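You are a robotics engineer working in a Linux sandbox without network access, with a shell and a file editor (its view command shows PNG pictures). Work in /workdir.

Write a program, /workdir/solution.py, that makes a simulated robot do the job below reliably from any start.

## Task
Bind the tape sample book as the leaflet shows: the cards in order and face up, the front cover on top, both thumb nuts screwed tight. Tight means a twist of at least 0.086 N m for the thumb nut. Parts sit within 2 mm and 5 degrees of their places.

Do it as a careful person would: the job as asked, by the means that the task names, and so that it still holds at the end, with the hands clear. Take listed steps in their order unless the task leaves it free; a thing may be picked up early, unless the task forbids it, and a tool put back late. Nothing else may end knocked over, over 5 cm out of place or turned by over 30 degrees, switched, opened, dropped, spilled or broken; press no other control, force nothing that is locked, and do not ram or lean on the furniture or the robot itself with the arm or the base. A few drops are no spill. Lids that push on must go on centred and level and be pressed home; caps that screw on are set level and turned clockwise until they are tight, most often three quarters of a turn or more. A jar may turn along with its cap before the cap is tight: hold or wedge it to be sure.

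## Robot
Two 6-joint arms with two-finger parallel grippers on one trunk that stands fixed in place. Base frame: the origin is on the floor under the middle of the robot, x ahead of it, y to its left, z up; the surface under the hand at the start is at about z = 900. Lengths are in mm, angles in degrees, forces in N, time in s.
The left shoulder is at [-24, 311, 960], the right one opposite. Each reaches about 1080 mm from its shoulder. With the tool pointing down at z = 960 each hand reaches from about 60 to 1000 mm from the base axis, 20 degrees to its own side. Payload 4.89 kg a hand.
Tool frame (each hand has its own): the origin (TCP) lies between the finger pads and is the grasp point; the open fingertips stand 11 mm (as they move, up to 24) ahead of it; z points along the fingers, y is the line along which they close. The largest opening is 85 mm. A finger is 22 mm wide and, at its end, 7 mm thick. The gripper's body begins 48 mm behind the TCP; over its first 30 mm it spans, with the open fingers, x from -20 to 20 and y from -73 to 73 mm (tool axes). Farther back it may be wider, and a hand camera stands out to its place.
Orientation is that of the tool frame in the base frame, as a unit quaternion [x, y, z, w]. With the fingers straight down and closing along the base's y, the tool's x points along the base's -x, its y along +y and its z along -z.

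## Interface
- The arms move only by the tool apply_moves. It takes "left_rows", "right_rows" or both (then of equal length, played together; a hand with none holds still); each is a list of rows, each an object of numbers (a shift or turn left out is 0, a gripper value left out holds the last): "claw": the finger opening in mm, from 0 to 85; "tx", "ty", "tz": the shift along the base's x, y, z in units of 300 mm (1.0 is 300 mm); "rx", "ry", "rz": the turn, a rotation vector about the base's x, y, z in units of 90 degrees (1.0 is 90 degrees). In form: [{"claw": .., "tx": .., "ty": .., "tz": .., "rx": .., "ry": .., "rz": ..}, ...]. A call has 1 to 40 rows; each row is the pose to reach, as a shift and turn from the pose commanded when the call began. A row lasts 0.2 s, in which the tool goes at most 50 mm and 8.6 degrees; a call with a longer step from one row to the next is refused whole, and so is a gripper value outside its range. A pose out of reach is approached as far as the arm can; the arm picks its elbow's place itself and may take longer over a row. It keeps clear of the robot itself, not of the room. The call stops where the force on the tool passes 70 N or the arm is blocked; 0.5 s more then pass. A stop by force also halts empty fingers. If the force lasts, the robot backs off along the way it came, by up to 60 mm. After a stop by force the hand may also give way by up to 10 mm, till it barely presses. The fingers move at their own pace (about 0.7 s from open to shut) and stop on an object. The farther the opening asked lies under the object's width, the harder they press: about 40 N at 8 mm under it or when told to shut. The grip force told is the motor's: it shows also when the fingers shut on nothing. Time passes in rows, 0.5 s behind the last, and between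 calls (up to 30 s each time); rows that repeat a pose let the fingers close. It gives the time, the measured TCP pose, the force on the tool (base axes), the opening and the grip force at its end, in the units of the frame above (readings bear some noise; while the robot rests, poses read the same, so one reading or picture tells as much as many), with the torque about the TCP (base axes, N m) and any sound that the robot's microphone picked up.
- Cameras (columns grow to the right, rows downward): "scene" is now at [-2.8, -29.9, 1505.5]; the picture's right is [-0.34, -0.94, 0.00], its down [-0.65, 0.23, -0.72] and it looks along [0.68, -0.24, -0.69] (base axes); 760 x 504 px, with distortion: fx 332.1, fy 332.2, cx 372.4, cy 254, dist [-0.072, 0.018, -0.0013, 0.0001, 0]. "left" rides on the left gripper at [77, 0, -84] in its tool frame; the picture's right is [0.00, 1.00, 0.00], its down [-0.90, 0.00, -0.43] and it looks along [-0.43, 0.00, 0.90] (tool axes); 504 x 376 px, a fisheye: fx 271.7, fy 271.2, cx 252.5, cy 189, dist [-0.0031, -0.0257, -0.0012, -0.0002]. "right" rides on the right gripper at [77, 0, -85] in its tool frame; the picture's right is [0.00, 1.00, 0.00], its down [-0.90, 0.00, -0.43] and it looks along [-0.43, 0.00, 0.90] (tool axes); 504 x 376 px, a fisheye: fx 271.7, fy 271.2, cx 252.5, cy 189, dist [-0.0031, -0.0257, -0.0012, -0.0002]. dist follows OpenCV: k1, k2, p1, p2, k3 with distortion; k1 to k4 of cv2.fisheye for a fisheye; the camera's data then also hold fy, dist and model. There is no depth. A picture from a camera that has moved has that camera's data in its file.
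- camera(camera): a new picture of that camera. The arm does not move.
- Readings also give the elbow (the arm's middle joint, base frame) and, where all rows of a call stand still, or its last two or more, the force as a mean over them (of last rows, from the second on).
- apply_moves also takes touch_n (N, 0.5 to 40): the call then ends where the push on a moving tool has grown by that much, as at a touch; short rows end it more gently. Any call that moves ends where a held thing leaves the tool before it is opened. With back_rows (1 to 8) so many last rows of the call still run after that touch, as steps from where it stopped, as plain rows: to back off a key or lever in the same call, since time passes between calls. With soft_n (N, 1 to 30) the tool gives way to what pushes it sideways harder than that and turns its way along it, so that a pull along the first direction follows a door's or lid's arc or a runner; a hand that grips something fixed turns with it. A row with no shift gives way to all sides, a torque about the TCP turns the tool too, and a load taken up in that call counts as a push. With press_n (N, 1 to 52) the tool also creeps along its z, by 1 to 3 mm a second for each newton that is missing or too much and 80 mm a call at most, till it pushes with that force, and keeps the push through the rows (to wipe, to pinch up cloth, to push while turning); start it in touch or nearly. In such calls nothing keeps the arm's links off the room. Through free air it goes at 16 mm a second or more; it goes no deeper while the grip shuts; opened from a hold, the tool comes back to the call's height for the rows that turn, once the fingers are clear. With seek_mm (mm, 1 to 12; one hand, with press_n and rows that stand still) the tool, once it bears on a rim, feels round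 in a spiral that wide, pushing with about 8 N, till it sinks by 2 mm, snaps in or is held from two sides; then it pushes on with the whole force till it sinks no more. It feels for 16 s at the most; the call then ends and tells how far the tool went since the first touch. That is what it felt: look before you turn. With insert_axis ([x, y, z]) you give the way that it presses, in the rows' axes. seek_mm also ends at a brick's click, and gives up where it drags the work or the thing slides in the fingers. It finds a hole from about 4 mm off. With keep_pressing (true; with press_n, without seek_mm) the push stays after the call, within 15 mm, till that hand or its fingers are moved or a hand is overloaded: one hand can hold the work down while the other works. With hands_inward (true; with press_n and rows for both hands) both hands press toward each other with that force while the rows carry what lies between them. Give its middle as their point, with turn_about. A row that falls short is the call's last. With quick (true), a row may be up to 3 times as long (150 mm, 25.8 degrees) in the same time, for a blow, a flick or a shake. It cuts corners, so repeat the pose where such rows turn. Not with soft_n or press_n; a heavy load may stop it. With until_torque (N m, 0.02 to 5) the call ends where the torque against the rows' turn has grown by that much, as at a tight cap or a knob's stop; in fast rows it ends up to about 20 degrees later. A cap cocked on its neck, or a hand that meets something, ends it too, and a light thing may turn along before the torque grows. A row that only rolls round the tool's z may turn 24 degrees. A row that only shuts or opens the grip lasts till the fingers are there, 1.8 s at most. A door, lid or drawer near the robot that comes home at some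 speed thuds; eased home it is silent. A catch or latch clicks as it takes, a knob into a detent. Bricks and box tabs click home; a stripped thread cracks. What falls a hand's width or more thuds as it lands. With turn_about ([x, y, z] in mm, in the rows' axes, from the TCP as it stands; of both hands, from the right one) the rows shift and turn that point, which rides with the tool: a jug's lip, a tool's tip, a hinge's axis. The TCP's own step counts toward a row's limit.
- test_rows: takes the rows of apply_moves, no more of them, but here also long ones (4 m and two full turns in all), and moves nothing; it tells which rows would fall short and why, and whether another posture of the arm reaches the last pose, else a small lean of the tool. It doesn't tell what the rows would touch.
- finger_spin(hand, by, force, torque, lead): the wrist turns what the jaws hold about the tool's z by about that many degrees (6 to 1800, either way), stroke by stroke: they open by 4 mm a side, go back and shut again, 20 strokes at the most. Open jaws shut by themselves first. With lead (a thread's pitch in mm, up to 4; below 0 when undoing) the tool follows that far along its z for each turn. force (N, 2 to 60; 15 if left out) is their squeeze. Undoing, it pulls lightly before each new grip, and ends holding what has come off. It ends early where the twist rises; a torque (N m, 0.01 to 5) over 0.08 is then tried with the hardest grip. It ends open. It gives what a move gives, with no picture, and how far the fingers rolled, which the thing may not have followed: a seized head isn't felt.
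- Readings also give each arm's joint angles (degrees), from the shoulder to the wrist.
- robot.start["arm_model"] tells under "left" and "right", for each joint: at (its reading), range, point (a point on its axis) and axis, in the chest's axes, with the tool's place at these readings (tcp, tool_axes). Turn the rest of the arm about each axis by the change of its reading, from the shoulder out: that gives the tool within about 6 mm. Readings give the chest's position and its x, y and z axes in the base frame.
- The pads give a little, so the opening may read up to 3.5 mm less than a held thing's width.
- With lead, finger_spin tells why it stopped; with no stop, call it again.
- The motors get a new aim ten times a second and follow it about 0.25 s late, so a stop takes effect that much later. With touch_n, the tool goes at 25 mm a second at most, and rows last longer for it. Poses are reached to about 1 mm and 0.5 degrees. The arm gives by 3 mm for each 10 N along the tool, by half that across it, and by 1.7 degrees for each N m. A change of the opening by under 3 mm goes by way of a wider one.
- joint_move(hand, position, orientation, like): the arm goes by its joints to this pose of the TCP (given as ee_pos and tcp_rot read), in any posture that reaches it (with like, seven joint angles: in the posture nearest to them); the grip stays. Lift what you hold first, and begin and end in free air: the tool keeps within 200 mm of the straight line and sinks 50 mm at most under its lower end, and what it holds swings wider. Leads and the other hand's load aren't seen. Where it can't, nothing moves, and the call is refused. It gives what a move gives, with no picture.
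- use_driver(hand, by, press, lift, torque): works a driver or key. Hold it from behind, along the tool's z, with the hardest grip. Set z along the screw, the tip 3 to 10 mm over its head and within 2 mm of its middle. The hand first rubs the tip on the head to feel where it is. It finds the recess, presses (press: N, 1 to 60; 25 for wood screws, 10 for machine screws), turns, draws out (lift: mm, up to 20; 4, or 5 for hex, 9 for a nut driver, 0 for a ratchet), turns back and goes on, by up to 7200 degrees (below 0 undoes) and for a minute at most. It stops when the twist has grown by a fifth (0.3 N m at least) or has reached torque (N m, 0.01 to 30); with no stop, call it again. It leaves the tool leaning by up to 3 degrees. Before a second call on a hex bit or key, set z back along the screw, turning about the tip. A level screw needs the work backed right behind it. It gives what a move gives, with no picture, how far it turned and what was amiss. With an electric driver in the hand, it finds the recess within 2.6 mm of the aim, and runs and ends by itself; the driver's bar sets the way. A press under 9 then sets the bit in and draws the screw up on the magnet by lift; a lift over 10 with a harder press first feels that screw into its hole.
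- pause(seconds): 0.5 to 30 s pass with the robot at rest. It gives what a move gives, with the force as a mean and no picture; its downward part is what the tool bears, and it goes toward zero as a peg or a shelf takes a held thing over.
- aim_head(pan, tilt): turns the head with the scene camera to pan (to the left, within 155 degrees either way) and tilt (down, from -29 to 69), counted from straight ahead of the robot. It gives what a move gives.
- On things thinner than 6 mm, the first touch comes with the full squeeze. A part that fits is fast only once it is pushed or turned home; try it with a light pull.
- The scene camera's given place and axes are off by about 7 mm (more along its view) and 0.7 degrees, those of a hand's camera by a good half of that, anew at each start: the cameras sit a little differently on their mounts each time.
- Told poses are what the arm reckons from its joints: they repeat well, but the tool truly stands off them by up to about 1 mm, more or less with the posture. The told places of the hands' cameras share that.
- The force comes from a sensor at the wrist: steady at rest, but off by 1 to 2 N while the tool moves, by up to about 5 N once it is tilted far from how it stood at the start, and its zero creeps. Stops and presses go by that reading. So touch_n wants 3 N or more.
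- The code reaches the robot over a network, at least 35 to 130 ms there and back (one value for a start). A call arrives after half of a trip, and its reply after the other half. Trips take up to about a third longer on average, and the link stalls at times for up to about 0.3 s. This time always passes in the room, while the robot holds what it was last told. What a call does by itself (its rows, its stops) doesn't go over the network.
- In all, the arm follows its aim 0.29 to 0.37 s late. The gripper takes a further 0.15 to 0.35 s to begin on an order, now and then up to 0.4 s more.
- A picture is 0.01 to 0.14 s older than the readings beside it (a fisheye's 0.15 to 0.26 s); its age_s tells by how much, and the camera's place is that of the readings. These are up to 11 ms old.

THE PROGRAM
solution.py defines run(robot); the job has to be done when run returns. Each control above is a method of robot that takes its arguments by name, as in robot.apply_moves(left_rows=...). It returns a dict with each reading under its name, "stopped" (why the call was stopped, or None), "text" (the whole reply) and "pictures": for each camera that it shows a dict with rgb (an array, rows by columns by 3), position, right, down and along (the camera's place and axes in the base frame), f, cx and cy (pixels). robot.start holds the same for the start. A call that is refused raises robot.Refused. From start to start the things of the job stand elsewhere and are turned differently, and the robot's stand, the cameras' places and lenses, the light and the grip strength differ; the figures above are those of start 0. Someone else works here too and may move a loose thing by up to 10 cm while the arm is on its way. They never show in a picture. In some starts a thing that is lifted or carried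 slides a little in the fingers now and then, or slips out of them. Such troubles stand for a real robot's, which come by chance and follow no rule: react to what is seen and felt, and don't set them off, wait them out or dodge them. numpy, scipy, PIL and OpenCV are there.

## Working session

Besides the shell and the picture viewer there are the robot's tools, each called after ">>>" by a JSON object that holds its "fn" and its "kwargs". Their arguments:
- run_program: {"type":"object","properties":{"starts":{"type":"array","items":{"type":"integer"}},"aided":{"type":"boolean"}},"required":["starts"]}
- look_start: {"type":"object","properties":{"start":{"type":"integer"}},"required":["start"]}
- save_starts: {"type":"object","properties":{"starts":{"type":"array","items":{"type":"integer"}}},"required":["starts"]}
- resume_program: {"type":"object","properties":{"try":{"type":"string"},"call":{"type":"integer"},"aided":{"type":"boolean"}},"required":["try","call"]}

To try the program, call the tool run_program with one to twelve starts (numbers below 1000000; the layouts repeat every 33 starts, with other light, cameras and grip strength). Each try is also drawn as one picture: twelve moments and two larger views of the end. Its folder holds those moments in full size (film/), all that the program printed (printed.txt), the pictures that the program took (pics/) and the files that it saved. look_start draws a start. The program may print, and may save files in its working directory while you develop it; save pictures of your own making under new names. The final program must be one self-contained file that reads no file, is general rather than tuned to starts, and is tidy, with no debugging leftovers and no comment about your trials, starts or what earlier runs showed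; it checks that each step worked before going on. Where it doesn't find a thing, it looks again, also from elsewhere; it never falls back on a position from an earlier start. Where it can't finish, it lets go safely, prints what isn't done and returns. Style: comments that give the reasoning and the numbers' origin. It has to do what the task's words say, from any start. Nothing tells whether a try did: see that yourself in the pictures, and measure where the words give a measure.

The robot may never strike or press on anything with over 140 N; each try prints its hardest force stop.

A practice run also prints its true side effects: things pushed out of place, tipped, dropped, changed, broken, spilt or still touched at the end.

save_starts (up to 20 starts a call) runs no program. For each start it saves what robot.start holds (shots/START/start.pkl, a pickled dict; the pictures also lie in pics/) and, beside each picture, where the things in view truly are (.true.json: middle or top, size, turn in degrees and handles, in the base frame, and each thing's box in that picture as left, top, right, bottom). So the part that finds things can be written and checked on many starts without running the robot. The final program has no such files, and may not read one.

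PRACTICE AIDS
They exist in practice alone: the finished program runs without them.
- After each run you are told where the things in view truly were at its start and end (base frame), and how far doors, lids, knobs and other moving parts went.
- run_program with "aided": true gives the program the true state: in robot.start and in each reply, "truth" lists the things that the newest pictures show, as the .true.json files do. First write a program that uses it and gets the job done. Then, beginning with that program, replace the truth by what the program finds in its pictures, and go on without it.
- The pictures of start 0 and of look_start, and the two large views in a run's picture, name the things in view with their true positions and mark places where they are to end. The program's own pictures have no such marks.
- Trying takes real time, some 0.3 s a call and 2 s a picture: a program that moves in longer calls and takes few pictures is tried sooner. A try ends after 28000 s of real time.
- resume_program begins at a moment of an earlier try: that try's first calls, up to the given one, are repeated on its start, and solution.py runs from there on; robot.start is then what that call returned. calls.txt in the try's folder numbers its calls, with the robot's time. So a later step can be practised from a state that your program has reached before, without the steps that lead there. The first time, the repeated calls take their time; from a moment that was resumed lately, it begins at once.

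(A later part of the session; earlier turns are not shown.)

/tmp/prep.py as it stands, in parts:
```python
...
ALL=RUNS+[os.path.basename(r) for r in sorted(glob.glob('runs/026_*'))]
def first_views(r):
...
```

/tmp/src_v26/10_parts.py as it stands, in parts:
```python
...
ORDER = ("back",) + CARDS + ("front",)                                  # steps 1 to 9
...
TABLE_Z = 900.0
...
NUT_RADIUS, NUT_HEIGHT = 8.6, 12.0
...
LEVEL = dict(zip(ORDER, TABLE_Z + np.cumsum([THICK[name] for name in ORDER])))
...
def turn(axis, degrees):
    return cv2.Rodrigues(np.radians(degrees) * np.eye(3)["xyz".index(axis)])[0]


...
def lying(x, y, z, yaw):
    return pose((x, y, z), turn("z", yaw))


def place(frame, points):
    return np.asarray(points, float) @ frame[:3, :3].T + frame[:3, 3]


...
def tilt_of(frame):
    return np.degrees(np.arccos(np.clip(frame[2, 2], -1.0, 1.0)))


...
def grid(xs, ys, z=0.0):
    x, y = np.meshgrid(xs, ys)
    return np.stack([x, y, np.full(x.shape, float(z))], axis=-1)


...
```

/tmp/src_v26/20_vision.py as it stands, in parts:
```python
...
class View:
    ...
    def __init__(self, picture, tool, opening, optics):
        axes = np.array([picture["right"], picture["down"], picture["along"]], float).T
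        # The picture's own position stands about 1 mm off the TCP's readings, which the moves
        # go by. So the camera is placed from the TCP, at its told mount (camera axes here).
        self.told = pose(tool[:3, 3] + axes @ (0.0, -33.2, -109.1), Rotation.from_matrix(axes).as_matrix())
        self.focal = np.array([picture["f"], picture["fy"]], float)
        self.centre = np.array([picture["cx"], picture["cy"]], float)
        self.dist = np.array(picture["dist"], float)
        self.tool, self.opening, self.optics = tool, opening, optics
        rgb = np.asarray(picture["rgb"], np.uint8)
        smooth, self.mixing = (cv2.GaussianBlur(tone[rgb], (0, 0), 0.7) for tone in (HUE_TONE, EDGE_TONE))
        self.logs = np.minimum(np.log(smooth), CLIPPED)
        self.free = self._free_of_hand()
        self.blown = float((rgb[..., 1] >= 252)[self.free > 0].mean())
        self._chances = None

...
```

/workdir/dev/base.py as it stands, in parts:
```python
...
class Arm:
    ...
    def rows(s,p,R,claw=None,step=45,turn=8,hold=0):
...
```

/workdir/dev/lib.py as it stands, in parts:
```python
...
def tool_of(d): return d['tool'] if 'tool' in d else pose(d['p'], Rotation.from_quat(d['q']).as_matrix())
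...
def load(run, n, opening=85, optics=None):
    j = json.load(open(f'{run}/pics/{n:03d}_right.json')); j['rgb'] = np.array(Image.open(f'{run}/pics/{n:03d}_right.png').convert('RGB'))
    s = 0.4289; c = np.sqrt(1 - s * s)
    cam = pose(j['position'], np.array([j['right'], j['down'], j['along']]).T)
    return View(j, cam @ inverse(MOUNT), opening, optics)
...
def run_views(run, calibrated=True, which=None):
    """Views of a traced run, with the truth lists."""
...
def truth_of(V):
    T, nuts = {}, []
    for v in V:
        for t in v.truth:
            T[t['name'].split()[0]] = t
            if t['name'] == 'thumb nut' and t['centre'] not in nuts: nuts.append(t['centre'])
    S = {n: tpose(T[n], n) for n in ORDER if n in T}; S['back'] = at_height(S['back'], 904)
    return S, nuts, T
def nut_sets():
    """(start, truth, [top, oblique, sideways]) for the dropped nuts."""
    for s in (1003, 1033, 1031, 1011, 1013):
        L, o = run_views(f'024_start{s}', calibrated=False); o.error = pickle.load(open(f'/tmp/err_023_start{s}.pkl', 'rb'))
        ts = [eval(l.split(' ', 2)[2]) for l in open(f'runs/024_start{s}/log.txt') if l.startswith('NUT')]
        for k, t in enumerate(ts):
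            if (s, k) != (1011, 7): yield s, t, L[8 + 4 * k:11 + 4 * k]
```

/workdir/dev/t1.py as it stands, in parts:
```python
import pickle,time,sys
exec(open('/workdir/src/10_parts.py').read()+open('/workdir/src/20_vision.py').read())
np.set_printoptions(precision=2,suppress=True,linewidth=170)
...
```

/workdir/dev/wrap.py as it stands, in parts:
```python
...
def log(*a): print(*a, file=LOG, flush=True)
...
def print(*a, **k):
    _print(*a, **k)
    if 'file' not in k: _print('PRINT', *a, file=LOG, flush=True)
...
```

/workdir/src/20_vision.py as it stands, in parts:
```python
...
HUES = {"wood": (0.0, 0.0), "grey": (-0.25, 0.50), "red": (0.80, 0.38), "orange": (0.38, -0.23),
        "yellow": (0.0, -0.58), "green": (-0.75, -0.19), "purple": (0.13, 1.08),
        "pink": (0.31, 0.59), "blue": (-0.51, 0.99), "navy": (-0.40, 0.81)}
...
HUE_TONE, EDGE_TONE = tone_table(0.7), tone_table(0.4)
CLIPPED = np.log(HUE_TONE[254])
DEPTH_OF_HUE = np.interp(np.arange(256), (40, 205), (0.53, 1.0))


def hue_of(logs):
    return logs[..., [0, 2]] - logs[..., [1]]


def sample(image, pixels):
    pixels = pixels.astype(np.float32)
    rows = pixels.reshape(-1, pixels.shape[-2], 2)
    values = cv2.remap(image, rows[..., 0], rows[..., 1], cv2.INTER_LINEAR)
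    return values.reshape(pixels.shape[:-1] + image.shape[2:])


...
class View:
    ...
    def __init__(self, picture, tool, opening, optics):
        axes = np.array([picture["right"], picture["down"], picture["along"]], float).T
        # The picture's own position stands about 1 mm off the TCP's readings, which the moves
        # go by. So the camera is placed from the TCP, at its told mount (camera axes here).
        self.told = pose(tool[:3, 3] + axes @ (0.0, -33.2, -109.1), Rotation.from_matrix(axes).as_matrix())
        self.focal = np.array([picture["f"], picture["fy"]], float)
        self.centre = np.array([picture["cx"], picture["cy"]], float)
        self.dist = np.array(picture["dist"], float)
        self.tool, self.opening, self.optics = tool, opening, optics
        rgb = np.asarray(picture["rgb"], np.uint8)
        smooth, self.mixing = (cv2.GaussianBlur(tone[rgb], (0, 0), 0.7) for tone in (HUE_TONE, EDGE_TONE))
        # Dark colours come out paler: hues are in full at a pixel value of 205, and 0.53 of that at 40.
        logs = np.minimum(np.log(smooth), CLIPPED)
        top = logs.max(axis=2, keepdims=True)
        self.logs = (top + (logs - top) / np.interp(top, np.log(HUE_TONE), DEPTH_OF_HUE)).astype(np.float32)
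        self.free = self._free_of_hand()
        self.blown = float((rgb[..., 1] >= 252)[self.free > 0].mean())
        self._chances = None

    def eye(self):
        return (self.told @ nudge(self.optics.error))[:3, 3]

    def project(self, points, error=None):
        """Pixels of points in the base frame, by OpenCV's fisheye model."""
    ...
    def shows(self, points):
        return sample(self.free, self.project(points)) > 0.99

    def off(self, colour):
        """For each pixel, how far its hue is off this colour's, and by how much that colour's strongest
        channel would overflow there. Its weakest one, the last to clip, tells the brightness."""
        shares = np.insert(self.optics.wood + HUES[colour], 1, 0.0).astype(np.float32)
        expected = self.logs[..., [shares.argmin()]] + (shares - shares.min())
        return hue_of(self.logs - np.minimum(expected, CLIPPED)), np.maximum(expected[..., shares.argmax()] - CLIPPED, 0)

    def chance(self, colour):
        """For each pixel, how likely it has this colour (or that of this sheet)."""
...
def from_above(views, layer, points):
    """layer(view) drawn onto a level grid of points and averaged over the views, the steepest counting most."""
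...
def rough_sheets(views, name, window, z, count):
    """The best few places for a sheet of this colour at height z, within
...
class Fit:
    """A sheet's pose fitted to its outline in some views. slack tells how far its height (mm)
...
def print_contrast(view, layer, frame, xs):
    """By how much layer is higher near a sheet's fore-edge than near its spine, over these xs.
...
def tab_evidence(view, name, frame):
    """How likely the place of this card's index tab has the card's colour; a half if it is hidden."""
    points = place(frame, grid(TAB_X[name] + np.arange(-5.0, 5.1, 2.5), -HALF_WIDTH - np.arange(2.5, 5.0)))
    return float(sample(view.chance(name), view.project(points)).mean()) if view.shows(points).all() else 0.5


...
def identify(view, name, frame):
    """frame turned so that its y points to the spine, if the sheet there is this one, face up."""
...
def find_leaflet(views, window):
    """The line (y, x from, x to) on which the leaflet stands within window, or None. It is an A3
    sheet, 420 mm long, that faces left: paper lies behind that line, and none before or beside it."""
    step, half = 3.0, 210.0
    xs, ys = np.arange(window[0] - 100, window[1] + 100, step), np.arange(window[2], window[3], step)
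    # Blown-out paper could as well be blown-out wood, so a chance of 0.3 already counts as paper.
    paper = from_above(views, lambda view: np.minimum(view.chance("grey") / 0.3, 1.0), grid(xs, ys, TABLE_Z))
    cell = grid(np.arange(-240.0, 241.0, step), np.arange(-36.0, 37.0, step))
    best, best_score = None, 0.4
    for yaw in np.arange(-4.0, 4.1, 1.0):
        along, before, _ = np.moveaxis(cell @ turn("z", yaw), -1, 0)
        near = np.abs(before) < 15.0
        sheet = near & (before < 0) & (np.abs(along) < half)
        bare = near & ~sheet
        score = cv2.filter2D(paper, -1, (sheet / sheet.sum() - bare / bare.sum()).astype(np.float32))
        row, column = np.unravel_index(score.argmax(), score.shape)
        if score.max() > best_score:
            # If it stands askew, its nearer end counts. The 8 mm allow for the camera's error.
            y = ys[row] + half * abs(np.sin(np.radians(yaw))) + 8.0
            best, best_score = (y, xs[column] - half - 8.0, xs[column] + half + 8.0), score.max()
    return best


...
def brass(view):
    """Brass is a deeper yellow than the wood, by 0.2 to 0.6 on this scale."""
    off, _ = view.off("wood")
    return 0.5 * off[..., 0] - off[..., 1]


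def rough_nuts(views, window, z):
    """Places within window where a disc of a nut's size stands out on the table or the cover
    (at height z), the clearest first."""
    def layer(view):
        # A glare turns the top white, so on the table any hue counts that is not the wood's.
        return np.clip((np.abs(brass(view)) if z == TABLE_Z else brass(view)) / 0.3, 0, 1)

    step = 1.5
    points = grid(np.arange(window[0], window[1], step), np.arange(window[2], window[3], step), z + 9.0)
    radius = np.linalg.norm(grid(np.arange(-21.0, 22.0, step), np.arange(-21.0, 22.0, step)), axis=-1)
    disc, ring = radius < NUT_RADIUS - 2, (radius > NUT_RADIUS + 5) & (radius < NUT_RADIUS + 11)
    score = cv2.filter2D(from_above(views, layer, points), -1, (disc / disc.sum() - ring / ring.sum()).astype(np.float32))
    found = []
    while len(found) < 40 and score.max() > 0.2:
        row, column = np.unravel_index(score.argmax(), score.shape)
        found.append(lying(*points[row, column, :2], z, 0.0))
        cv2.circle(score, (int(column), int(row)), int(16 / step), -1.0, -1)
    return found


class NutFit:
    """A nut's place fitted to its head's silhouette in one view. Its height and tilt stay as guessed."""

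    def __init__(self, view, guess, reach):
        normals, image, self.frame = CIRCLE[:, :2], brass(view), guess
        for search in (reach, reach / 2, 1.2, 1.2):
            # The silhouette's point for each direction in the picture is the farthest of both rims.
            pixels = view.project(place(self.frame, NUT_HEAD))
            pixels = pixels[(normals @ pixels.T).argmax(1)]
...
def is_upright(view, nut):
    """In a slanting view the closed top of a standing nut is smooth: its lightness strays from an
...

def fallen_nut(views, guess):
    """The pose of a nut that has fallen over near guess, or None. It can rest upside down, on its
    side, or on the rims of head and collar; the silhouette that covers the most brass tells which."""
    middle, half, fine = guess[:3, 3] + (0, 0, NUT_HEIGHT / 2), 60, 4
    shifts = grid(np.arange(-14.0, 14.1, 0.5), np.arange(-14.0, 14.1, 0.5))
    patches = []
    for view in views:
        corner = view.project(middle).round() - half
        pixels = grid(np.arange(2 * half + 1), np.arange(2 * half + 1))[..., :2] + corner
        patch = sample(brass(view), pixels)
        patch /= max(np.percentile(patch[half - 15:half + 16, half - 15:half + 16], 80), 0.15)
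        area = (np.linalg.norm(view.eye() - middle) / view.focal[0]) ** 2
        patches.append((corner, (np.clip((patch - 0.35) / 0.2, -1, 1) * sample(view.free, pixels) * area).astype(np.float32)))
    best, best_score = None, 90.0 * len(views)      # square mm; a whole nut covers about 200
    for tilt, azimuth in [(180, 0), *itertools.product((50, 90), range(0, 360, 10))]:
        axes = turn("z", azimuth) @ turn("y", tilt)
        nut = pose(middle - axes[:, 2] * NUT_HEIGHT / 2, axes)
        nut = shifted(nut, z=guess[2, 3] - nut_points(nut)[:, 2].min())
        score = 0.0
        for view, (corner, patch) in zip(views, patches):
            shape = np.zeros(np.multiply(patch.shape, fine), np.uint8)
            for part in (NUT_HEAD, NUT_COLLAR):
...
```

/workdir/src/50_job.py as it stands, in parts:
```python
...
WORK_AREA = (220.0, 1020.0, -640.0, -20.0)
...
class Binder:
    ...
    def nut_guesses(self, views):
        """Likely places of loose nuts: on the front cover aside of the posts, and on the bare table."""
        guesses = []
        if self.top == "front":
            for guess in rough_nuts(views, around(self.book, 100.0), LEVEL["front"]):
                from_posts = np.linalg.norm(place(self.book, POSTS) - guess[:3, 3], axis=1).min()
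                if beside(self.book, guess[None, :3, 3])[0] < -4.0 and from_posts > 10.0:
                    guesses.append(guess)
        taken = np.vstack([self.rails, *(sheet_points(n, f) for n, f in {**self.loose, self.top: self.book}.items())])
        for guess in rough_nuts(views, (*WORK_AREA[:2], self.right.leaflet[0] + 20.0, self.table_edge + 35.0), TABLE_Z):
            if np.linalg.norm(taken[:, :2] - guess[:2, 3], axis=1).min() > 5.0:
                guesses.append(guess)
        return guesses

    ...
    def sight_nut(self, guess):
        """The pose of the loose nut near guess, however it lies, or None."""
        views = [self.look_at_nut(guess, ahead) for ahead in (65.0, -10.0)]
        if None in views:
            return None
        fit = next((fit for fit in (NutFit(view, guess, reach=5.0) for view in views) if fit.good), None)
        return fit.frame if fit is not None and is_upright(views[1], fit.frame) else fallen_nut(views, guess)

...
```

```bash
cd /workdir; python3 - <<'X'
s=open('src/20_vision.py').read()
a=s.index('def rough_nuts'); b=s.index('class NutFit')
new='''def oddness(view):
    """From 0 to 1, how much each pixel differs from the wood's hue or from the lightness round it.
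    A glare may give a nut's top the wood's hue, but then it is bright, and its flank is dark."""
    lightness = np.clip((view.logs[..., 2] + 3.0) * 75.0, 0, 255).astype(np.uint8)
    contrast = (lightness.astype(np.float32) - cv2.medianBlur(lightness, 31)) / 75.0
    return np.minimum(np.hypot(brass(view), contrast) / 0.3, 1.0)


def rough_nuts(views, window, z):
    """Places within window where a disc of a nut's size stands out on the table or the cover
    (at height z), the clearest first. A nut scores 0.4 and more."""
    step, rim = 1.5, 21.0
    points = grid(np.arange(window[0] - rim, window[1] + rim, step), np.arange(window[2] - rim, window[3] + rim, step), z + 9.0)
    layer = from_above(views, oddness if z == TABLE_Z else lambda view: np.clip(brass(view) / 0.3, 0, 1), points)
    radius = np.linalg.norm(grid(np.arange(-rim, rim + 1, step), np.arange(-rim, rim + 1, step)), axis=-1)
    disc, ring = radius < NUT_RADIUS + 1.5, (radius > NUT_RADIUS + 5.5) & (radius < NUT_RADIUS + 11.5)
    inner = (slice(int(rim / step), -int(rim / step)),) * 2
    score = cv2.filter2D(layer, -1, (disc / disc.sum() - ring / ring.sum()).astype(np.float32))[inner].copy()
    found = []
    while score.max() > 0.25:
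        row, column = np.unravel_index(score.argmax(), score.shape)
        found.append(lying(*points[inner][row, column, :2], z, 0.0))
        cv2.circle(score, (int(column), int(row)), int(16 / step), -1.0, -1)
    return found


'''
open('src/20_vision.py','w').write(s[:a]+new+s[b:])
s=open('src/50_job.py').read()
old='''        for guess in rough_nuts(views, (*WORK_AREA[:2], self.right.leaflet[0] + 20.0, self.table_edge + 35.0), TABLE_Z):
            if np.linalg.norm(taken[:, :2] - guess[:2, 3], axis=1).min() > 5.0:
'''
new='''        table = self.rails[:, 0].min() - 30.0, self.rails[:, 0].max() + 30.0, self.right.leaflet[0], self.table_edge - 10.0
        for guess in rough_nuts(views, table, TABLE_Z):
            if np.linalg.norm(taken[:, :2] - guess[:2, 3], axis=1).min() > 7.0:
'''
assert old in s
open('src/50_job.py','w').write(s.replace(old,new))
X
cat > /tmp/sn.py <<'X'
import sys; sys.argv=['x','n']
exec(open('/tmp/prep.py').read())
rng=np.random.default_rng(0)
def sight(views,guess,reach):
    fit=next((f for f in (NutFit(v,guess,reach=reach) for v in views) if f.good),None)
    return fit.frame if fit is not None and is_upright(views[1],fit.frame) else fallen_nut(views,guess)
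cases=[]
for r in ALL:
    if not r.startswith('026'): continue
    L,o=run_views(r); R=pickle.load(open(f'runs/{r}/views.pkl','rb'))
    ks=[k for k,d in enumerate(R) if 'sight_nut' in d['who']]
    # pairs: same yaw, second 75 mm behind the first
    for a,b in zip(ks,ks[1:]):
        ta,tb=tool_of(R[a]),tool_of(R[b]); fw=-ta[:2,0]
        if b-a==1 and abs((ta-tb)[:2,3]@fw-75)<3:
            g=ta[:2,3]-65*fw
            nuts=[t for k in (a,) for t in R[k]['truth'] if t['name']=='thumb nut' and np.hypot(*(g-t['centre'][:2]))<12]
            cases.append((r,L[a],L[b],g,nuts[0] if nuts else None))
print(len(cases))
for r,va,vb,g,t in cases:
    if t is None:
        res=sight([va,vb],lying(*g,900,0),8.0)
        print(r[9:],'phantom',g.round(),None if res is None else ('ACCEPTED',res[:2,3].round(),round(tilt_of(res))))
    else:
        z=900 if t['centre'][2]<920 else LEVEL['front']; out=[]
        for reach in (5.0,8.0):
            e=[]
            for ang in range(0,360,60):
                res=sight([va,vb],lying(*(t['centre'][:2]+7*turn('z',ang)[:2,0]),z,0),reach)
                e.append('N' if res is None else '%.0f'%np.hypot(*(place(res,(0,0,6))[:2]-t['centre'][:2]))+('' if abs(tilt_of(res)-t['tilt'])<10 else '/%d'%tilt_of(res)))
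            out.append(' '.join(e))
        print(r[9:],'nut tilt',t['tilt'],'guess off %.1f'%np.hypot(*(g-t['centre'][:2])),' | '.join(out))
X
time python3 /tmp/sn.py
```

```text
47
1 nut tilt 0 guess off 1.3 1 1 1 1 1 1 | 1 1 1 1 1 1
1 nut tilt 0 guess off 3.1 1 1 1 1 1 1 | 1 1 1 1 1 1
12 nut tilt 0 guess off 1.1 1 1 1 1 1 1 | 1 1 1 1 1 1
12 phantom [ 235. -169.] None
12 phantom [ 235. -273.] ('ACCEPTED', array([ 253., -268.]), 50)
12 phantom [ 234. -313.] ('ACCEPTED', array([ 243., -327.]), 180)
12 nut tilt 0 guess off 1.8 1 0 1 1 1 1 | 1 1 1 1 1 1
23 nut tilt 0 guess off 2.5 1 1 1 1 1 1 | 1 1 1 1 1 1
23 phantom [ 235. -168.] None
23 phantom [ 233. -307.] None
23 phantom [ 235. -263.] None
23 phantom [ 235. -194.] None
23 nut tilt 0 guess off 2.4 0 0 0 0 0 0 | 0 0 0 0 0 0
24 nut tilt 0 guess off 2.2 1 1 1 1 1 1 | 1 1 1 1 1 1
24 phantom [ 829. -584.] None
24 phantom [ 688. -559.] None
24 phantom [ 616. -539.] ('ACCEPTED', array([ 634., -550.]), 50)
24 phantom [ 278. -152.] ('ACCEPTED', array([ 298., -166.]), 90)
24 nut tilt 0 guess off 3.1 1 1 1 1 1 1 | 1 1 1 1 1 1
25 nut tilt 0 guess off 0.7 1 1 1 1 1 1 | 1 1 1 1 1 1
29 nut tilt 0 guess off 2.4 1 1 1 1 1 1 | 1 1 1 1 1 1
29 nut tilt 0 guess off 1.3 0 0 0 0 0 0 | 0 0 0 0 0 0
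3 nut tilt 0 guess off 0.5 1 1 1 1 1 1 | 1 1 1 1 1 1
3 phantom [ 237. -171.] None
3 phantom [ 237. -268.] None
3 phantom [ 235. -315.] None
3 phantom [ 235. -355.] ('ACCEPTED', array([ 242., -359.]), 90)
3 phantom [ 710. -348.] None
3 phantom [236. -89.] None
3 nut tilt 0 guess off 4.4 1 1 1 1 1 1 | 1 1 1 1 1 1
30 nut tilt 0 guess off 2.6 0 0 0 0 0 0 | 0 0 0 0 0 0
30 nut tilt 0 guess off 2.4 1 1 1 1 1 1 | 1 1 1 1 1 1
32 phantom [ 523. -442.] None
32 phantom [ 505. -436.] ('ACCEPTED', array([ 499., -432.]), 50)
32 phantom [ 439. -447.] None
32 nut tilt 0 guess off 3.8 1 1 1 1 1 1 | 1 1 1 1 1 1
32 phantom [ 463. -206.] ('ACCEPTED', array([ 470., -198.]), 0)
5 nut tilt 0 guess off 1.8 1 1 1 1 1 1 | 1 1 1 1 1 1
5 nut tilt 0 guess off 1.1 0 0 0 0 0 0 | 0 0 0 0 0 0
7 nut tilt 0 guess off 1.2 0 0 0 0 0 0 | 0 0 0 0 0 0
7 nut tilt 0 guess off 1.7 1 1 1 1 1 1 | 1 1 1 1 1 1
7 nut tilt 180 guess off 1.7 1 1 1 1 1 1 | 1 1 1 1 1 1
7 nut tilt 90 guess off 1.2 1 1 1 0 1 1 | 1 1 1 0 1 1
7 nut tilt 0 guess off 1.5 0 0 0 0 0 0 | 0 0 0 0 0 0
7 nut tilt 0 guess off 1.3 1 1 1 1 1 1 | 1 1 1 1 1 1
8 nut tilt 0 guess off 3.2 0 0 0 0 0 0 | 0 0 0 0 0 0
8 phantom [ 234. -167.] ('ACCEPTED', array([ 242., -180.]), 90)
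real	0m22.236s
user	0m21.719s
sys	0m0.494s
```

```bash
cd /workdir; cat > /tmp/fn.py <<'X'
exec(open('/tmp/sn.py').read().split("print(len(cases))")[0])
import inspect
src=open('/workdir/src/20_vision.py').read(); f=src[src.index('def fallen_nut'):]
f=f.replace("90.0 * len(views)","-1e9").replace("return best","return best, best_score/len(views)")
variants={'now':f,
 'med':f.replace("        patch /= max(","        patch -= max(np.median(patch), 0.0)\n        patch /= max("),
 'med.2':f.replace("        patch /= max(","        patch -= max(np.median(patch), 0.0)\n        patch /= max(").replace("80), 0.15)","80), 0.22)"),
 'p75':f.replace("        patch /= max(","        patch -= max(np.percentile(patch,75), 0.0)\n        patch /= max("),
}
sets=[(s,t,V) for s,t,V in nut_sets()]
for name,code in variants.items():
    exec(code)
    ph=[(r[9:],round(fallen_nut([va,vb],lying(*g,900,0))[1])) for r,va,vb,g,t in cases if t is None]
    tr=[]
    for s,t,V in sets:
        if t['tilt']<10: continue
        z=900 if t['centre'][2]<920 else 929
        res,sc=fallen_nut(V[:2],lying(t['centre'][0]+3,t['centre'][1]-3,z,0))
        tr.append('%d:%d/%d/%.0f'%(sc,t['tilt'],tilt_of(res),np.hypot(*(place(res,(0,0,6))[:2]-t['centre'][:2]))))
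    print(name,'phantoms',[p[1] for p in ph]); print('   ',*tr)
print('upright check',[(t['tilt'],is_upright(V[1],f.frame) if f.good else None) for s,t,V in sets for f in [NutFit(V[0],lying(t['centre'][0]+3,t['centre'][1]-3,900 if t['centre'][2]<920 else 929,0),7.0)]])
X
time python3 /tmp/fn.py | sed 's/np.True_/T/g; s/np.False_/F/g'
```

```text
now phantoms [3, 160, 95, 32, 42, 58, 25, -72, -42, 285, 149, -23, -35, -37, 120, -28, -39, -128, 124, -48, 243, 120]
    243:180/180/1 193:90/90/1 188:90/90/1 186:90/90/1 190:90/90/0 188:90/90/0 191:90/90/1 193:90/90/0 183:90/90/0 229:180/180/0 238:180/180/0 235:180/180/0 232:180/180/1 228:180/180/1 233:180/180/0 207:49/50/0 224:180/180/0 198:90/90/1 197:90/90/1 198:90/90/1 197:90/90/2 147:90/90/2 142:90/90/1 222:180/180/0 223:180/180/0 224:180/180/0 161:90/90/1 177:90/90/1 179:90/90/0 178:90/90/1 217:180/180/1
med phantoms [3, 160, 90, 32, 35, 58, 25, -72, -66, 101, 149, -23, -35, -37, -47, -30, -39, -136, -14, -74, 243, 117]
    237:180/180/1 190:90/90/1 186:90/90/1 184:90/90/1 189:90/90/0 186:90/90/0 187:90/90/1 191:90/90/0 182:90/90/0 228:180/180/0 233:180/180/0 230:180/180/0 232:180/180/1 228:180/180/1 232:180/180/0 205:49/50/0 223:180/180/0 194:90/90/1 197:90/90/1 194:90/90/1 195:90/90/2 144:90/90/2 142:90/90/1 219:180/180/0 222:180/180/0 223:180/180/0 153:90/90/1 175:90/90/1 176:90/90/0 178:90/90/1 214:180/180/1
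med.2 phantoms [-28, 48, 0, 16, -19, 33, -8, -111, -131, 34, 76, -46, -43, -46, -93, -107, -40, -182, -116, -95, 243, -1]
    237:180/180/1 190:90/90/1 186:90/90/1 184:90/90/1 189:90/90/0 186:90/90/0 187:90/90/1 191:90/90/0 182:90/90/0 228:180/180/0 233:180/180/0 230:180/180/0 232:180/180/1 228:180/180/1 232:180/180/0 205:49/50/0 223:180/180/0 194:90/90/1 197:90/90/1 194:90/90/1 195:90/90/2 144:90/90/2 142:90/90/1 219:180/180/0 222:180/180/0 223:180/180/0 153:90/90/1 175:90/90/1 176:90/90/0 178:90/90/1 214:180/180/1
p75 phantoms [-27, -43, -53, -34, -47, -35, -39, -72, -175, -161, -3, -36, -37, -42, -109, -127, -39, -185, -173, -97, 242, -136]
    232:180/180/1 188:90/90/1 185:90/90/1 182:90/90/1 185:90/90/0 184:90/90/0 184:90/90/1 189:90/90/0 180:90/90/0 225:180/180/0 229:180/180/0 224:180/180/0 229:180/180/1 227:180/180/1 231:180/180/0 202:49/50/0 222:180/180/0 191:90/90/1 195:90/90/1 193:90/90/1 194:90/90/2 140:90/90/2 139:90/90/1 216:180/180/0 221:180/180/0 221:180/180/0 150:90/90/1 175:90/90/1 175:90/90/0 177:90/90/1 210:180/180/1
upright check [(0, T), (180, F), (90, F), (90, F), (90, None), (90, None), (90, F), (90, F), (90, F), (90, F), (0, T), (180, F), (0, T), (0, T), (180, F), (180, F), (180, F), (0, T), (0, T), (180, F), (180, F), (0, T), (49, F), (0, T), (0, T), (0, T), (180, F), (90, F), (90, F), (90, F), (90, F), (0, T), (0, T), (90, F), (90, F), (0, T), (180, F), (180, F), (180, F), (90, F), (90, F), (90, F), (90, F), (180, F)]
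real	1m26.077s
user	1m21.743s
sys	0m1.595s
```

```bash
cd /workdir; python3 - <<'X'
def sub(path, old, new):
    s=open(path).read(); assert s.count(old)==1,(path,old,s.count(old)); open(path,'w').write(s.replace(old,new))
V,A,J='src/20_vision.py','src/30_arm.py','src/50_job.py'
sub(V,"        patch /= max(","        # Shade deepens the wood's hue too, so only what stands out from most of the patch counts.\n        patch -= max(np.percentile(patch, 75), 0.0)\n        patch /= max(")
sub(V,"90.0 * len(views)      # square mm; a whole nut covers about 200","70.0 * len(views)      # square mm; a nut covers 140 to 230")
sub(J,"NutFit(view, guess, reach=5.0) for view in views","NutFit(view, guess, reach=7.0) for view in views")
X
cat > /tmp/hu.py <<'X'
import sys; sys.argv=['x','n']
exec(open('/tmp/prep.py').read())
# measured hues of each colour in the first views (border strip of the true pose), less the wood's
H={n:[] for n in ORDER}; W=[]
for r in ALL:
    V,o=first_views(r); V=V[:4]; 
    try: o.error=run_views(r)[1].error
    except Exception: pass
    S,_,_=truth_of(V); row={}
    for n,f in S.items():
        pts=place(f,np.vstack([grid(np.arange(-40,41,4.),(20.,22.)).reshape(-1,3)]))[None]
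        for v in V:
            if v.shows(pts).all() and np.linalg.norm(v.eye()[:2]-f[:2,3])<260:
                lg=sample(v.logs,v.project(pts))[0]; h=np.median(hue_of(lg),0)-o.wood
                ch=float(sample(v.chance(n),v.project(pts)).mean()); wd=float(sample(v.chance('wood'),v.project(pts)).mean())
                H[n].append((*h,ch,wd,np.median(lg.max(1))>CLIPPED-0.02,r))
for n in ORDER:
    A=np.array([h[:5] for h in H[n]],float); ok=A[:,4]==0
    print(n,len(A),int(ok.sum()),'unclipped median',np.median(A[ok,:2],0),'sd',A[ok,:2].std(0),'chance pct',np.percentile(A[:,2],[0,5,25,50]),[(h[5][4:],np.round(h[:4],2).tolist(),int(h[4])) for h in sorted(H[n],key=lambda h:h[2])[:3]] if n in('orange','yellow','red') else '')
V,o=first_views('026_start24'); S,_,_=truth_of(V[:4])
print('true',S['orange'][:3,3],[g[:3,3] for g in rough_sheets(V[:4],'orange',WORK_AREA,917,2)])
for v in V[:4]:
    f=Fit([v],'orange',S['orange'],reach=7.0); print(v.blown,f.share,f.sides,f.whole,identify(v,'orange',f.frame) is not None,tab_evidence(v,'orange',f.frame),print_contrast(v,v.logs.min(2)-v.logs.max(2),f.frame,np.arange(-35,36,2.5)))
X
python3 /tmp/hu.py
```

```text
back 70 70 unclipped median [-0.44  0.84] sd [0.05 0.05] chance pct [0.6  0.74 0.91 0.98] 
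red 52 49 unclipped median [0.79 0.38] sd [0.05 0.03] chance pct [0.7 1.  1.  1. ] [('start29', [0.57, 0.29, 0.7, 0.05], 0), ('start1031', [0.71, 0.43, 0.99, 0.0], 0), ('start1011', [0.74, 0.41, 1.0, 0.0], 0)]
orange 52 27 unclipped median [ 0.38 -0.25] sd [0.04 0.02] chance pct [0.44 0.79 0.95 0.99] [('start29', [0.04, -0.15, 0.44, 0.56], 1), ('start1031', [-0.04, -0.21, 0.52, 0.48], 1), ('start25', [0.13, -0.37, 0.77, 0.03], 1)]
yellow 48 38 unclipped median [-0.02 -0.62] sd [0.04 0.07] chance pct [0.59 1.   1.   1.  ] [('start29', [0.03, -0.38, 0.59, 0.15], 0), ('start1033', [0.03, -0.6, 1.0, 0.0], 0), ('start1001', [-0.02, -0.55, 1.0, 0.0], 0)]
green 46 46 unclipped median [-0.8  -0.22] sd [0.1  0.04] chance pct [0.52 1.   1.   1.  ] 
blue 46 46 unclipped median [-0.56  1.03] sd [0.06 0.07] chance pct [0.48 1.   1.   1.  ] 
purple 40 40 unclipped median [0.13 1.14] sd [0.04 0.07] chance pct [0.74 0.97 1.   1.  ] 
pink 48 36 unclipped median [0.29 0.59] sd [0.05 0.05] chance pct [0.53 0.88 0.96 0.98] 
front 55 55 unclipped median [-0.44  0.86] sd [0.07 0.1 ] chance pct [0.03 0.94 0.99 0.99] 
true [ 910.92 -395.33  917.  ] [array([ 897.5, -435. ,  917. ]), array([ 937.5, -450. ,  917. ])]
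0.019434370714797825 0.0 [0, 0, 0, 0] False False 0.5 nan
0.045557642802476865 0.5648854961832062 [22, 15, 20, 17] True True 0.6073608994483948 0.40444016456604004
0.0 0.452991452991453 [20, 6, 16, 11] False True 0.562270998954773 0.5366024374961853
0.17675590288167792 0.9083969465648855 [22, 22, 38, 37] True True 0.9581418633460999 0.6085511445999146
```

```bash
cd /workdir; cat > /tmp/or.py <<'X'
import sys; sys.argv=['x','n']
exec(open('/tmp/prep.py').read())
V,o=first_views('026_start24'); rows=[]
pts=grid(np.arange(780,1040,1.0),np.arange(-270,-540,-1.0),917.)
for v in V[1:4]:
    rgb=sample(v.rgb,v.project(pts))[...,::-1]
    c=cv2.cvtColor((sample(v.chance('orange')*v.free,v.project(pts))*255).astype(np.uint8),cv2.COLOR_GRAY2BGR)
    rows.append(np.vstack([rgb,c]))
    for p in [(911,-395-21,917),(900,-440,900),(905,-352,900),(800,-400,900)]:
        px=v.project(np.array([[p]],float)); print(p,sample(v.rgb,px)[0,0],hue_of(sample(v.logs,px))[0,0]-o.wood)
m=cv2.cvtColor((from_above(V[:4],lambda v:v.chance('orange'),pts)*255).astype(np.uint8),cv2.COLOR_GRAY2BGR)
cv2.imwrite('/tmp/or.png',np.hstack(rows+[np.vstack([m*0,m])])); print(o.wood)
X
python3 /tmp/or.py
```

```text
(911, -416, 917) [253 202 115] [ 0.26 -0.23]
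(900, -440, 900) [239 207 135] [ 0.06 -0.09]
(905, -352, 900) [251 229 166] [-0.02 -0.04]
(800, -400, 900) [254 222 149] [ 0.09 -0.1 ]
(911, -416, 917) [237 176  94] [ 0.28 -0.22]
(900, -440, 900) [208 175 111] [ 0.02 -0.05]
(905, -352, 900) [213 182 117] [ 0.01 -0.05]
(800, -400, 900) [227 195 125] [ 0.03 -0.08]
(911, -416, 917) [254 203 110] [ 0.26 -0.28]
(900, -440, 900) [246 209 136] [ 0.11 -0.1 ]
(905, -352, 900) [243 209 137] [ 0.08 -0.1 ]
(800, -400, 900) [255 228 151] [ 0.04 -0.15]
[ 0.26 -0.51]
```

View /tmp/or.png

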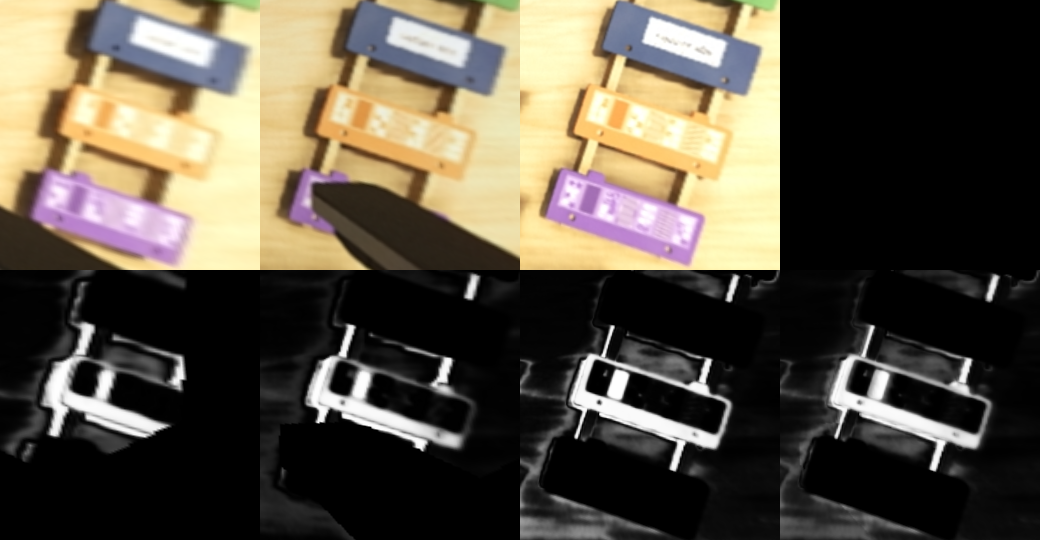

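```bash
cd /workdir; python3 - <<'X'
def sub(path, old, new):
    s=open(path).read(); assert s.count(old)==1,(path,old,s.count(old)); open(path,'w').write(s.replace(old,new))
V,A,J='src/20_vision.py','src/30_arm.py','src/50_job.py'
sub(V,'''        # Dark colours come out paler: hues are in full at a pixel value of 205, and 0.53 of that at 40.
        logs = np.minimum(np.log(smooth), CLIPPED)
        top = logs.max(axis=2, keepdims=True)
        self.logs = (top + (logs - top) / np.interp(top, np.log(HUE_TONE), DEPTH_OF_HUE)).astype(np.float32)
''','''        self.logs = np.minimum(np.log(smooth), CLIPPED)
        top = self.logs.max(axis=2, keepdims=True)
        self.deepened = (top + (self.logs - top) / np.interp(top, np.log(HUE_TONE), DEPTH_OF_HUE)).astype(np.float32)
''')
sub(V,'''DEPTH_OF_HUE = np.interp(np.arange(256), (40, 205), (0.53, 1.0))
''','''# Dark colours come out paler: a hue is in full at a pixel value of 205, and 0.53 of that at 40.
# Not so the wood-like ones, since the light in the shade comes off the wood.
DEPTH_OF_HUE = np.interp(np.arange(256), (40, 205), (0.53, 1.0))
WOOD_LIKE = ("wood", "orange", "yellow")
''')
sub(V,'''        shares = np.insert(self.optics.wood + HUES[colour], 1, 0.0).astype(np.float32)
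        expected = self.logs[..., [shares.argmin()]] + (shares - shares.min())
        return hue_of(self.logs - np.minimum(expected, CLIPPED)), np.maximum(expected[..., shares.argmax()] - CLIPPED, 0)
''','''        logs = self.logs if colour in WOOD_LIKE else self.deepened
        shares = np.insert(self.optics.wood + HUES[colour], 1, 0.0).astype(np.float32)
        expected = logs[..., [shares.argmin()]] + (shares - shares.min())
        return hue_of(logs - np.minimum(expected, CLIPPED)), np.maximum(expected[..., shares.argmax()] - CLIPPED, 0)
''')
X
cat /tmp/reg.py | head -50; (python3 /tmp/prep.py 0 > /tmp/p0.txt 2>&1 &  python3 /tmp/prep.py 1 > /tmp/p1.txt 2>&1; wait); cat /tmp/p0.txt /tmp/p1.txt
```

```text
import sys
exec(open('/workdir/dev/lib.py').read().replace("/workdir/src/*.py", sys.argv[1]+"/*.py"))
R=[os.path.basename(r) for r in sorted(glob.glob('runs/026_*'))]
rng=np.random.default_rng(0); out={}
for run in R:
    L,o=run_views(run); name=None; seen=set()
    for l in open(f'runs/{run}/log.txt'):
        if l.startswith('STEP'): name=l.split()[2] if 'bind' in l else None; continue
        if name and ' camera ' in l and ('look_at_held' in l or 'close_look' in l):
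            i=int(l.split()[-1]); meta=pickle.load(open(f'runs/{run}/views.pkl','rb'))[i] if 0 else None
            v=L[i]; t=[t for t in v.truth if t['name'].startswith(name)]
            if not t or t[0]['tilt']>1: continue
            t=t[0]; f=at_height(tpose(t,name),t['centre'][2]+THICK[name]/2)
            if distance(f,v.tool)>45: continue
            kind='held' if 'held' in l else 'rest' if abs(f[2,3]-914-THICK[name])<0.6 and name!='blue' else 'book'
            if (name,kind) in seen: continue
            seen.add((name,kind))
            g=f@nudge(np.r_[rng.normal(0,1.5,2),0,0,0,rng.normal(0,1)])
            fit=Fit([v],name,g,slack=(3,3),reach=7.0)
            out[run,name,kind]=(fit.share,fit.good,*(fit.frame-f)[:3,3],tilt_of(fit.frame), identify(v,name,fit.frame) is not None)
pickle.dump(out,open(sys.argv[2],'wb'))
for kind in ('held','rest','book'):
  for name in ORDER[1:]:
    a=np.array([v for k,v in out.items() if k[1:]==(name,kind)],float)
    if len(a): print(kind,'%7s'%name,len(a),'share mean %.2f min %.2f good %d'%(a[:,0].mean(),a[:,0].min(),a[:,1].sum()),'dz %.2f±%.2f tilt %.2f max %.2f ident %d'%(a[:,4].mean(),a[:,4].std(),a[:,5].mean(),a[:,5].max(),a[:,6].sum()))
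020_start1 7 9s gap 1.3 leaf 3 edge -160 nuts ['ok', 'ok', (397, -343)]
020_start24 7 7s gap 1.1 leaf 1 edge -154 nuts ['ok', 'ok']
020_start27 7 6s gap 1.6 leaf 2 edge -151 nuts ['ok', 'ok', (396, -348)]
020_start3 7 6s gap 1.8 leaf -1 edge -58 nuts ['ok', 'ok']
020_start32 7 12s gap 1.3 leaf 0 edge -95 nuts ['ok', 'ok']
020_start7 7 6s gap 2.0 leaf 2 edge -193 nuts ['ok', 'ok', (226, -436), (237, -397), (424, -356), (205, -311)]
023_start1001 7 7s gap 2.3 leaf 0 edge -43 nuts ['ok', 'ok']
023_start1011 7 8s gap 1.5 leaf 0 edge -53 nuts ['ok', 'ok']
023_start1015 7 TROUBLE not seen: green
023_start1019 7 13s gap 1.3 leaf 1 edge -200 nuts ['ok', 'ok', (341, -390)]
023_start1028 7 10s gap 1.2 leaf 1 edge -152 nuts ['ok', 'ok', (434, -534)]
023_start1031 7 20s gap 1.6 leaf 1 edge -47 nuts ['ok', 'ok', (788, -61), (900, -62)]
026_start1 7 11s gap 1.3 leaf 3 edge -160 nuts ['ok', 'ok']
026_start23 7 15s gap 1.4 leaf -0 edge -62 nuts ['ok', 'ok']
026_start25 7 12s gap 2.0 leaf 2 edge -64 nuts ['ok', 'ok', (507, -443), (348, -263)]
026_start3 7 14s gap 2.0 leaf -1 edge -58 nuts ['ok', 'ok']
026_start32 7 8s gap 1.3 leaf 1 edge -95 nuts ['ok', 'ok']
026_start7 7 7s gap 1.1 leaf -1 edge -194 nuts ['ok', 'ok', (225, -436), (237, -397), (423, -356), (206, -310)]
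020_start2 7 9s gap 1.2 leaf 1 edge -71 nuts ['ok', 'ok', (374, -261)]
020_start25 15 8s gap 1.5 leaf 2 edge -64 nuts ['ok', 'ok', (505, -441)]
020_start29 15 8s gap 1.0 leaf 1 edge -200 nuts ['ok', 'ok', (425, -584), (502, -588), (349, -392), (398, -588)]
020_start30 7 6s gap 1.4 leaf 1 edge -105 nuts ['ok', 'ok', (583, -458), (525, -299), (474, -287)]
020_start5 7 10s gap 0.8 leaf -1 edge -151 nuts ['ok', 'ok']
020_start8 11 12s gap 1.3 leaf -0 edge -48 nuts ['ok', 'ok', (791, -60)]
023_start1003 7 7s gap 1.3 leaf 2 edge -58 nuts ['ok', 'ok', (387, -243), (501, -436), (466, -436), (516, -438)]
023_start1013 7 12s gap 1.0 leaf 0 edge -62 nuts ['ok', 'ok']
023_start1018 7 9s gap 1.6 leaf -0 edge -51 nuts ['ok', 'ok', (464, -444)]
023_start1020 7 9s gap 1.5 leaf 1 edge -106 nuts ['ok', 'ok']
023_start1029 7 19s gap 1.0 leaf 1 edge -55 nuts ['ok', 'ok']
023_start1033 7 12s gap 1.5 leaf 6 edge -154 nuts ['ok', 'ok', (364, -348)]
026_start12 7 14s gap 1.2 leaf 1 edge -152 nuts ['ok', 'ok', (430, -340), (448, -343), (408, -335)]
026_start24 7 13s gap 1.1 leaf 2 edge -154 nuts ['ok', 'ok']
026_start29 7 14s gap 1.2 leaf 1 edge -200 nuts ['ok', 'ok', (502, -588), (423, -584), (349, -392), (454, -585)]
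026_start30 7 9s gap 1.3 leaf 1 edge -106 nuts ['ok', 'ok', (465, -285)]
026_start5 7 8s gap 1.1 leaf 2 edge -151 nuts ['ok', 'ok']
026_start8 7 7s gap 1.7 leaf 0 edge -48 nuts ['ok', 'ok', (794, -60)]
```

```bash
cd /workdir; sed -i "s/^variants=.*/variants={'now':f}; _={'now':f,/" /tmp/fn.py; sed -i 's/90.0 \* len(views)/70.0 * len(views)/' /tmp/fn.py; (python3 /tmp/reg.py /workdir/src /tmp/reg_new.pkl > /tmp/r.txt 2>&1 & python3 /tmp/fn.py 2>&1 | sed 's/np.True_/T/g; s/np.False_/F/g' > /tmp/f.txt; python3 /tmp/nset.py >> /tmp/f.txt; python3 /tmp/nev.py | sed -n 5p >> /tmp/f.txt; wait); cat /tmp/r.txt /tmp/f.txt
```

```text
held     red 12 share mean 1.02 min 0.99 good 12 dz -0.15±0.57 tilt 0.26 max 0.46 ident 12
held  orange 12 share mean 0.98 min 0.92 good 12 dz -0.18±0.57 tilt 0.39 max 1.17 ident 12
held  yellow 12 share mean 1.01 min 0.97 good 12 dz -0.35±0.49 tilt 0.49 max 1.10 ident 12
held   green 12 share mean 0.99 min 0.86 good 12 dz 0.03±0.59 tilt 0.44 max 1.48 ident 12
held    blue 12 share mean 0.99 min 0.90 good 12 dz 0.06±0.63 tilt 0.40 max 1.33 ident 12
held  purple 12 share mean 0.99 min 0.88 good 12 dz -0.14±0.58 tilt 0.46 max 1.10 ident 12
held    pink 12 share mean 0.96 min 0.76 good 12 dz -0.21±0.73 tilt 0.47 max 1.62 ident 12
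held   front 12 share mean 0.95 min 0.85 good 12 dz 0.02±0.64 tilt 0.73 max 1.60 ident 12
rest     red 12 share mean 1.00 min 1.00 good 12 dz 0.05±0.47 tilt 0.38 max 0.93 ident 12
rest  orange 12 share mean 1.00 min 0.98 good 12 dz 0.16±0.42 tilt 0.22 max 0.46 ident 12
rest  yellow 12 share mean 1.00 min 1.00 good 12 dz 0.01±0.56 tilt 0.34 max 1.32 ident 12
rest   green 12 share mean 1.00 min 0.99 good 12 dz 0.29±0.49 tilt 0.38 max 0.82 ident 12
rest  purple 12 share mean 0.99 min 0.96 good 12 dz 0.39±0.53 tilt 0.27 max 0.66 ident 12
rest    pink 12 share mean 1.00 min 0.99 good 12 dz 0.23±0.47 tilt 0.33 max 1.06 ident 12
rest   front 12 share mean 0.95 min 0.93 good 12 dz 0.10±0.58 tilt 0.39 max 0.90 ident 12
book     red 12 share mean 0.98 min 0.97 good 12 dz 0.10±0.45 tilt 0.40 max 0.99 ident 12
book  orange 12 share mean 0.99 min 0.98 good 12 dz 0.14±0.39 tilt 0.32 max 0.59 ident 12
book  yellow 12 share mean 0.99 min 0.98 good 12 dz 0.03±0.52 tilt 0.41 max 1.38 ident 12
book   green 12 share mean 0.98 min 0.96 good 12 dz 0.33±0.49 tilt 0.67 max 1.85 ident 12
book    blue 12 share mean 1.00 min 0.99 good 12 dz 0.30±0.41 tilt 0.33 max 1.10 ident 12
book  purple 12 share mean 0.99 min 0.95 good 12 dz 0.10±0.59 tilt 0.49 max 0.97 ident 12
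book    pink 12 share mean 0.99 min 0.89 good 12 dz -0.09±0.54 tilt 0.36 max 1.47 ident 12
book   front 12 share mean 0.91 min 0.78 good 12 dz 0.53±0.50 tilt 0.92 max 4.09 ident 12
now phantoms [-200, -195, -199, -121, -183, -178, -158, -64, -175, -181, 75, -163, -181, -184, -190, -114, -195, -165, -157, -96, 222, -90]
    208:180/180/0 169:90/90/1 174:90/90/0 167:90/90/1 170:90/90/0 170:90/90/0 168:90/90/1 169:90/90/1 166:90/90/1 208:180/180/1 218:180/180/0 207:180/180/0 216:180/180/0 199:180/180/2 158:180/180/1 200:49/50/0 182:180/180/0 172:90/90/2 177:90/90/1 173:90/90/1 175:90/90/2 112:90/90/1 134:90/90/1 210:180/180/0 207:180/180/1 210:180/180/1 137:90/90/0 164:90/90/1 161:90/90/0 163:90/90/1 200:180/180/0
upright check [(0, T), (180, F), (90, None), (90, None), (90, None), (90, None), (90, F), (90, None), (90, None), (90, F), (0, T), (180, F), (0, T), (0, T), (180, F), (180, F), (180, F), (0, T), (0, T), (180, F), (180, F), (0, T), (49, F), (0, T), (0, T), (0, T), (180, F), (90, None), (90, None), (90, None), (90, None), (0, T), (0, T), (90, F), (90, None), (0, T), (180, F), (180, F), (180, F), (90, F), (90, F), (90, F), (90, F), (180, F)]
65
m 10 1 true [0.4  0.52 0.63] false [0.38 0.5  0.59] err [3.6 6.1 7.3] 3 [('start25.2', 0.43, 0.56, [833.0, -369.0]), ('start25.3', 0.4, 0.48, [1004.0, -200.0]), ('start29.0', 0.58, 0.59, [869.0, -462.0])]
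```

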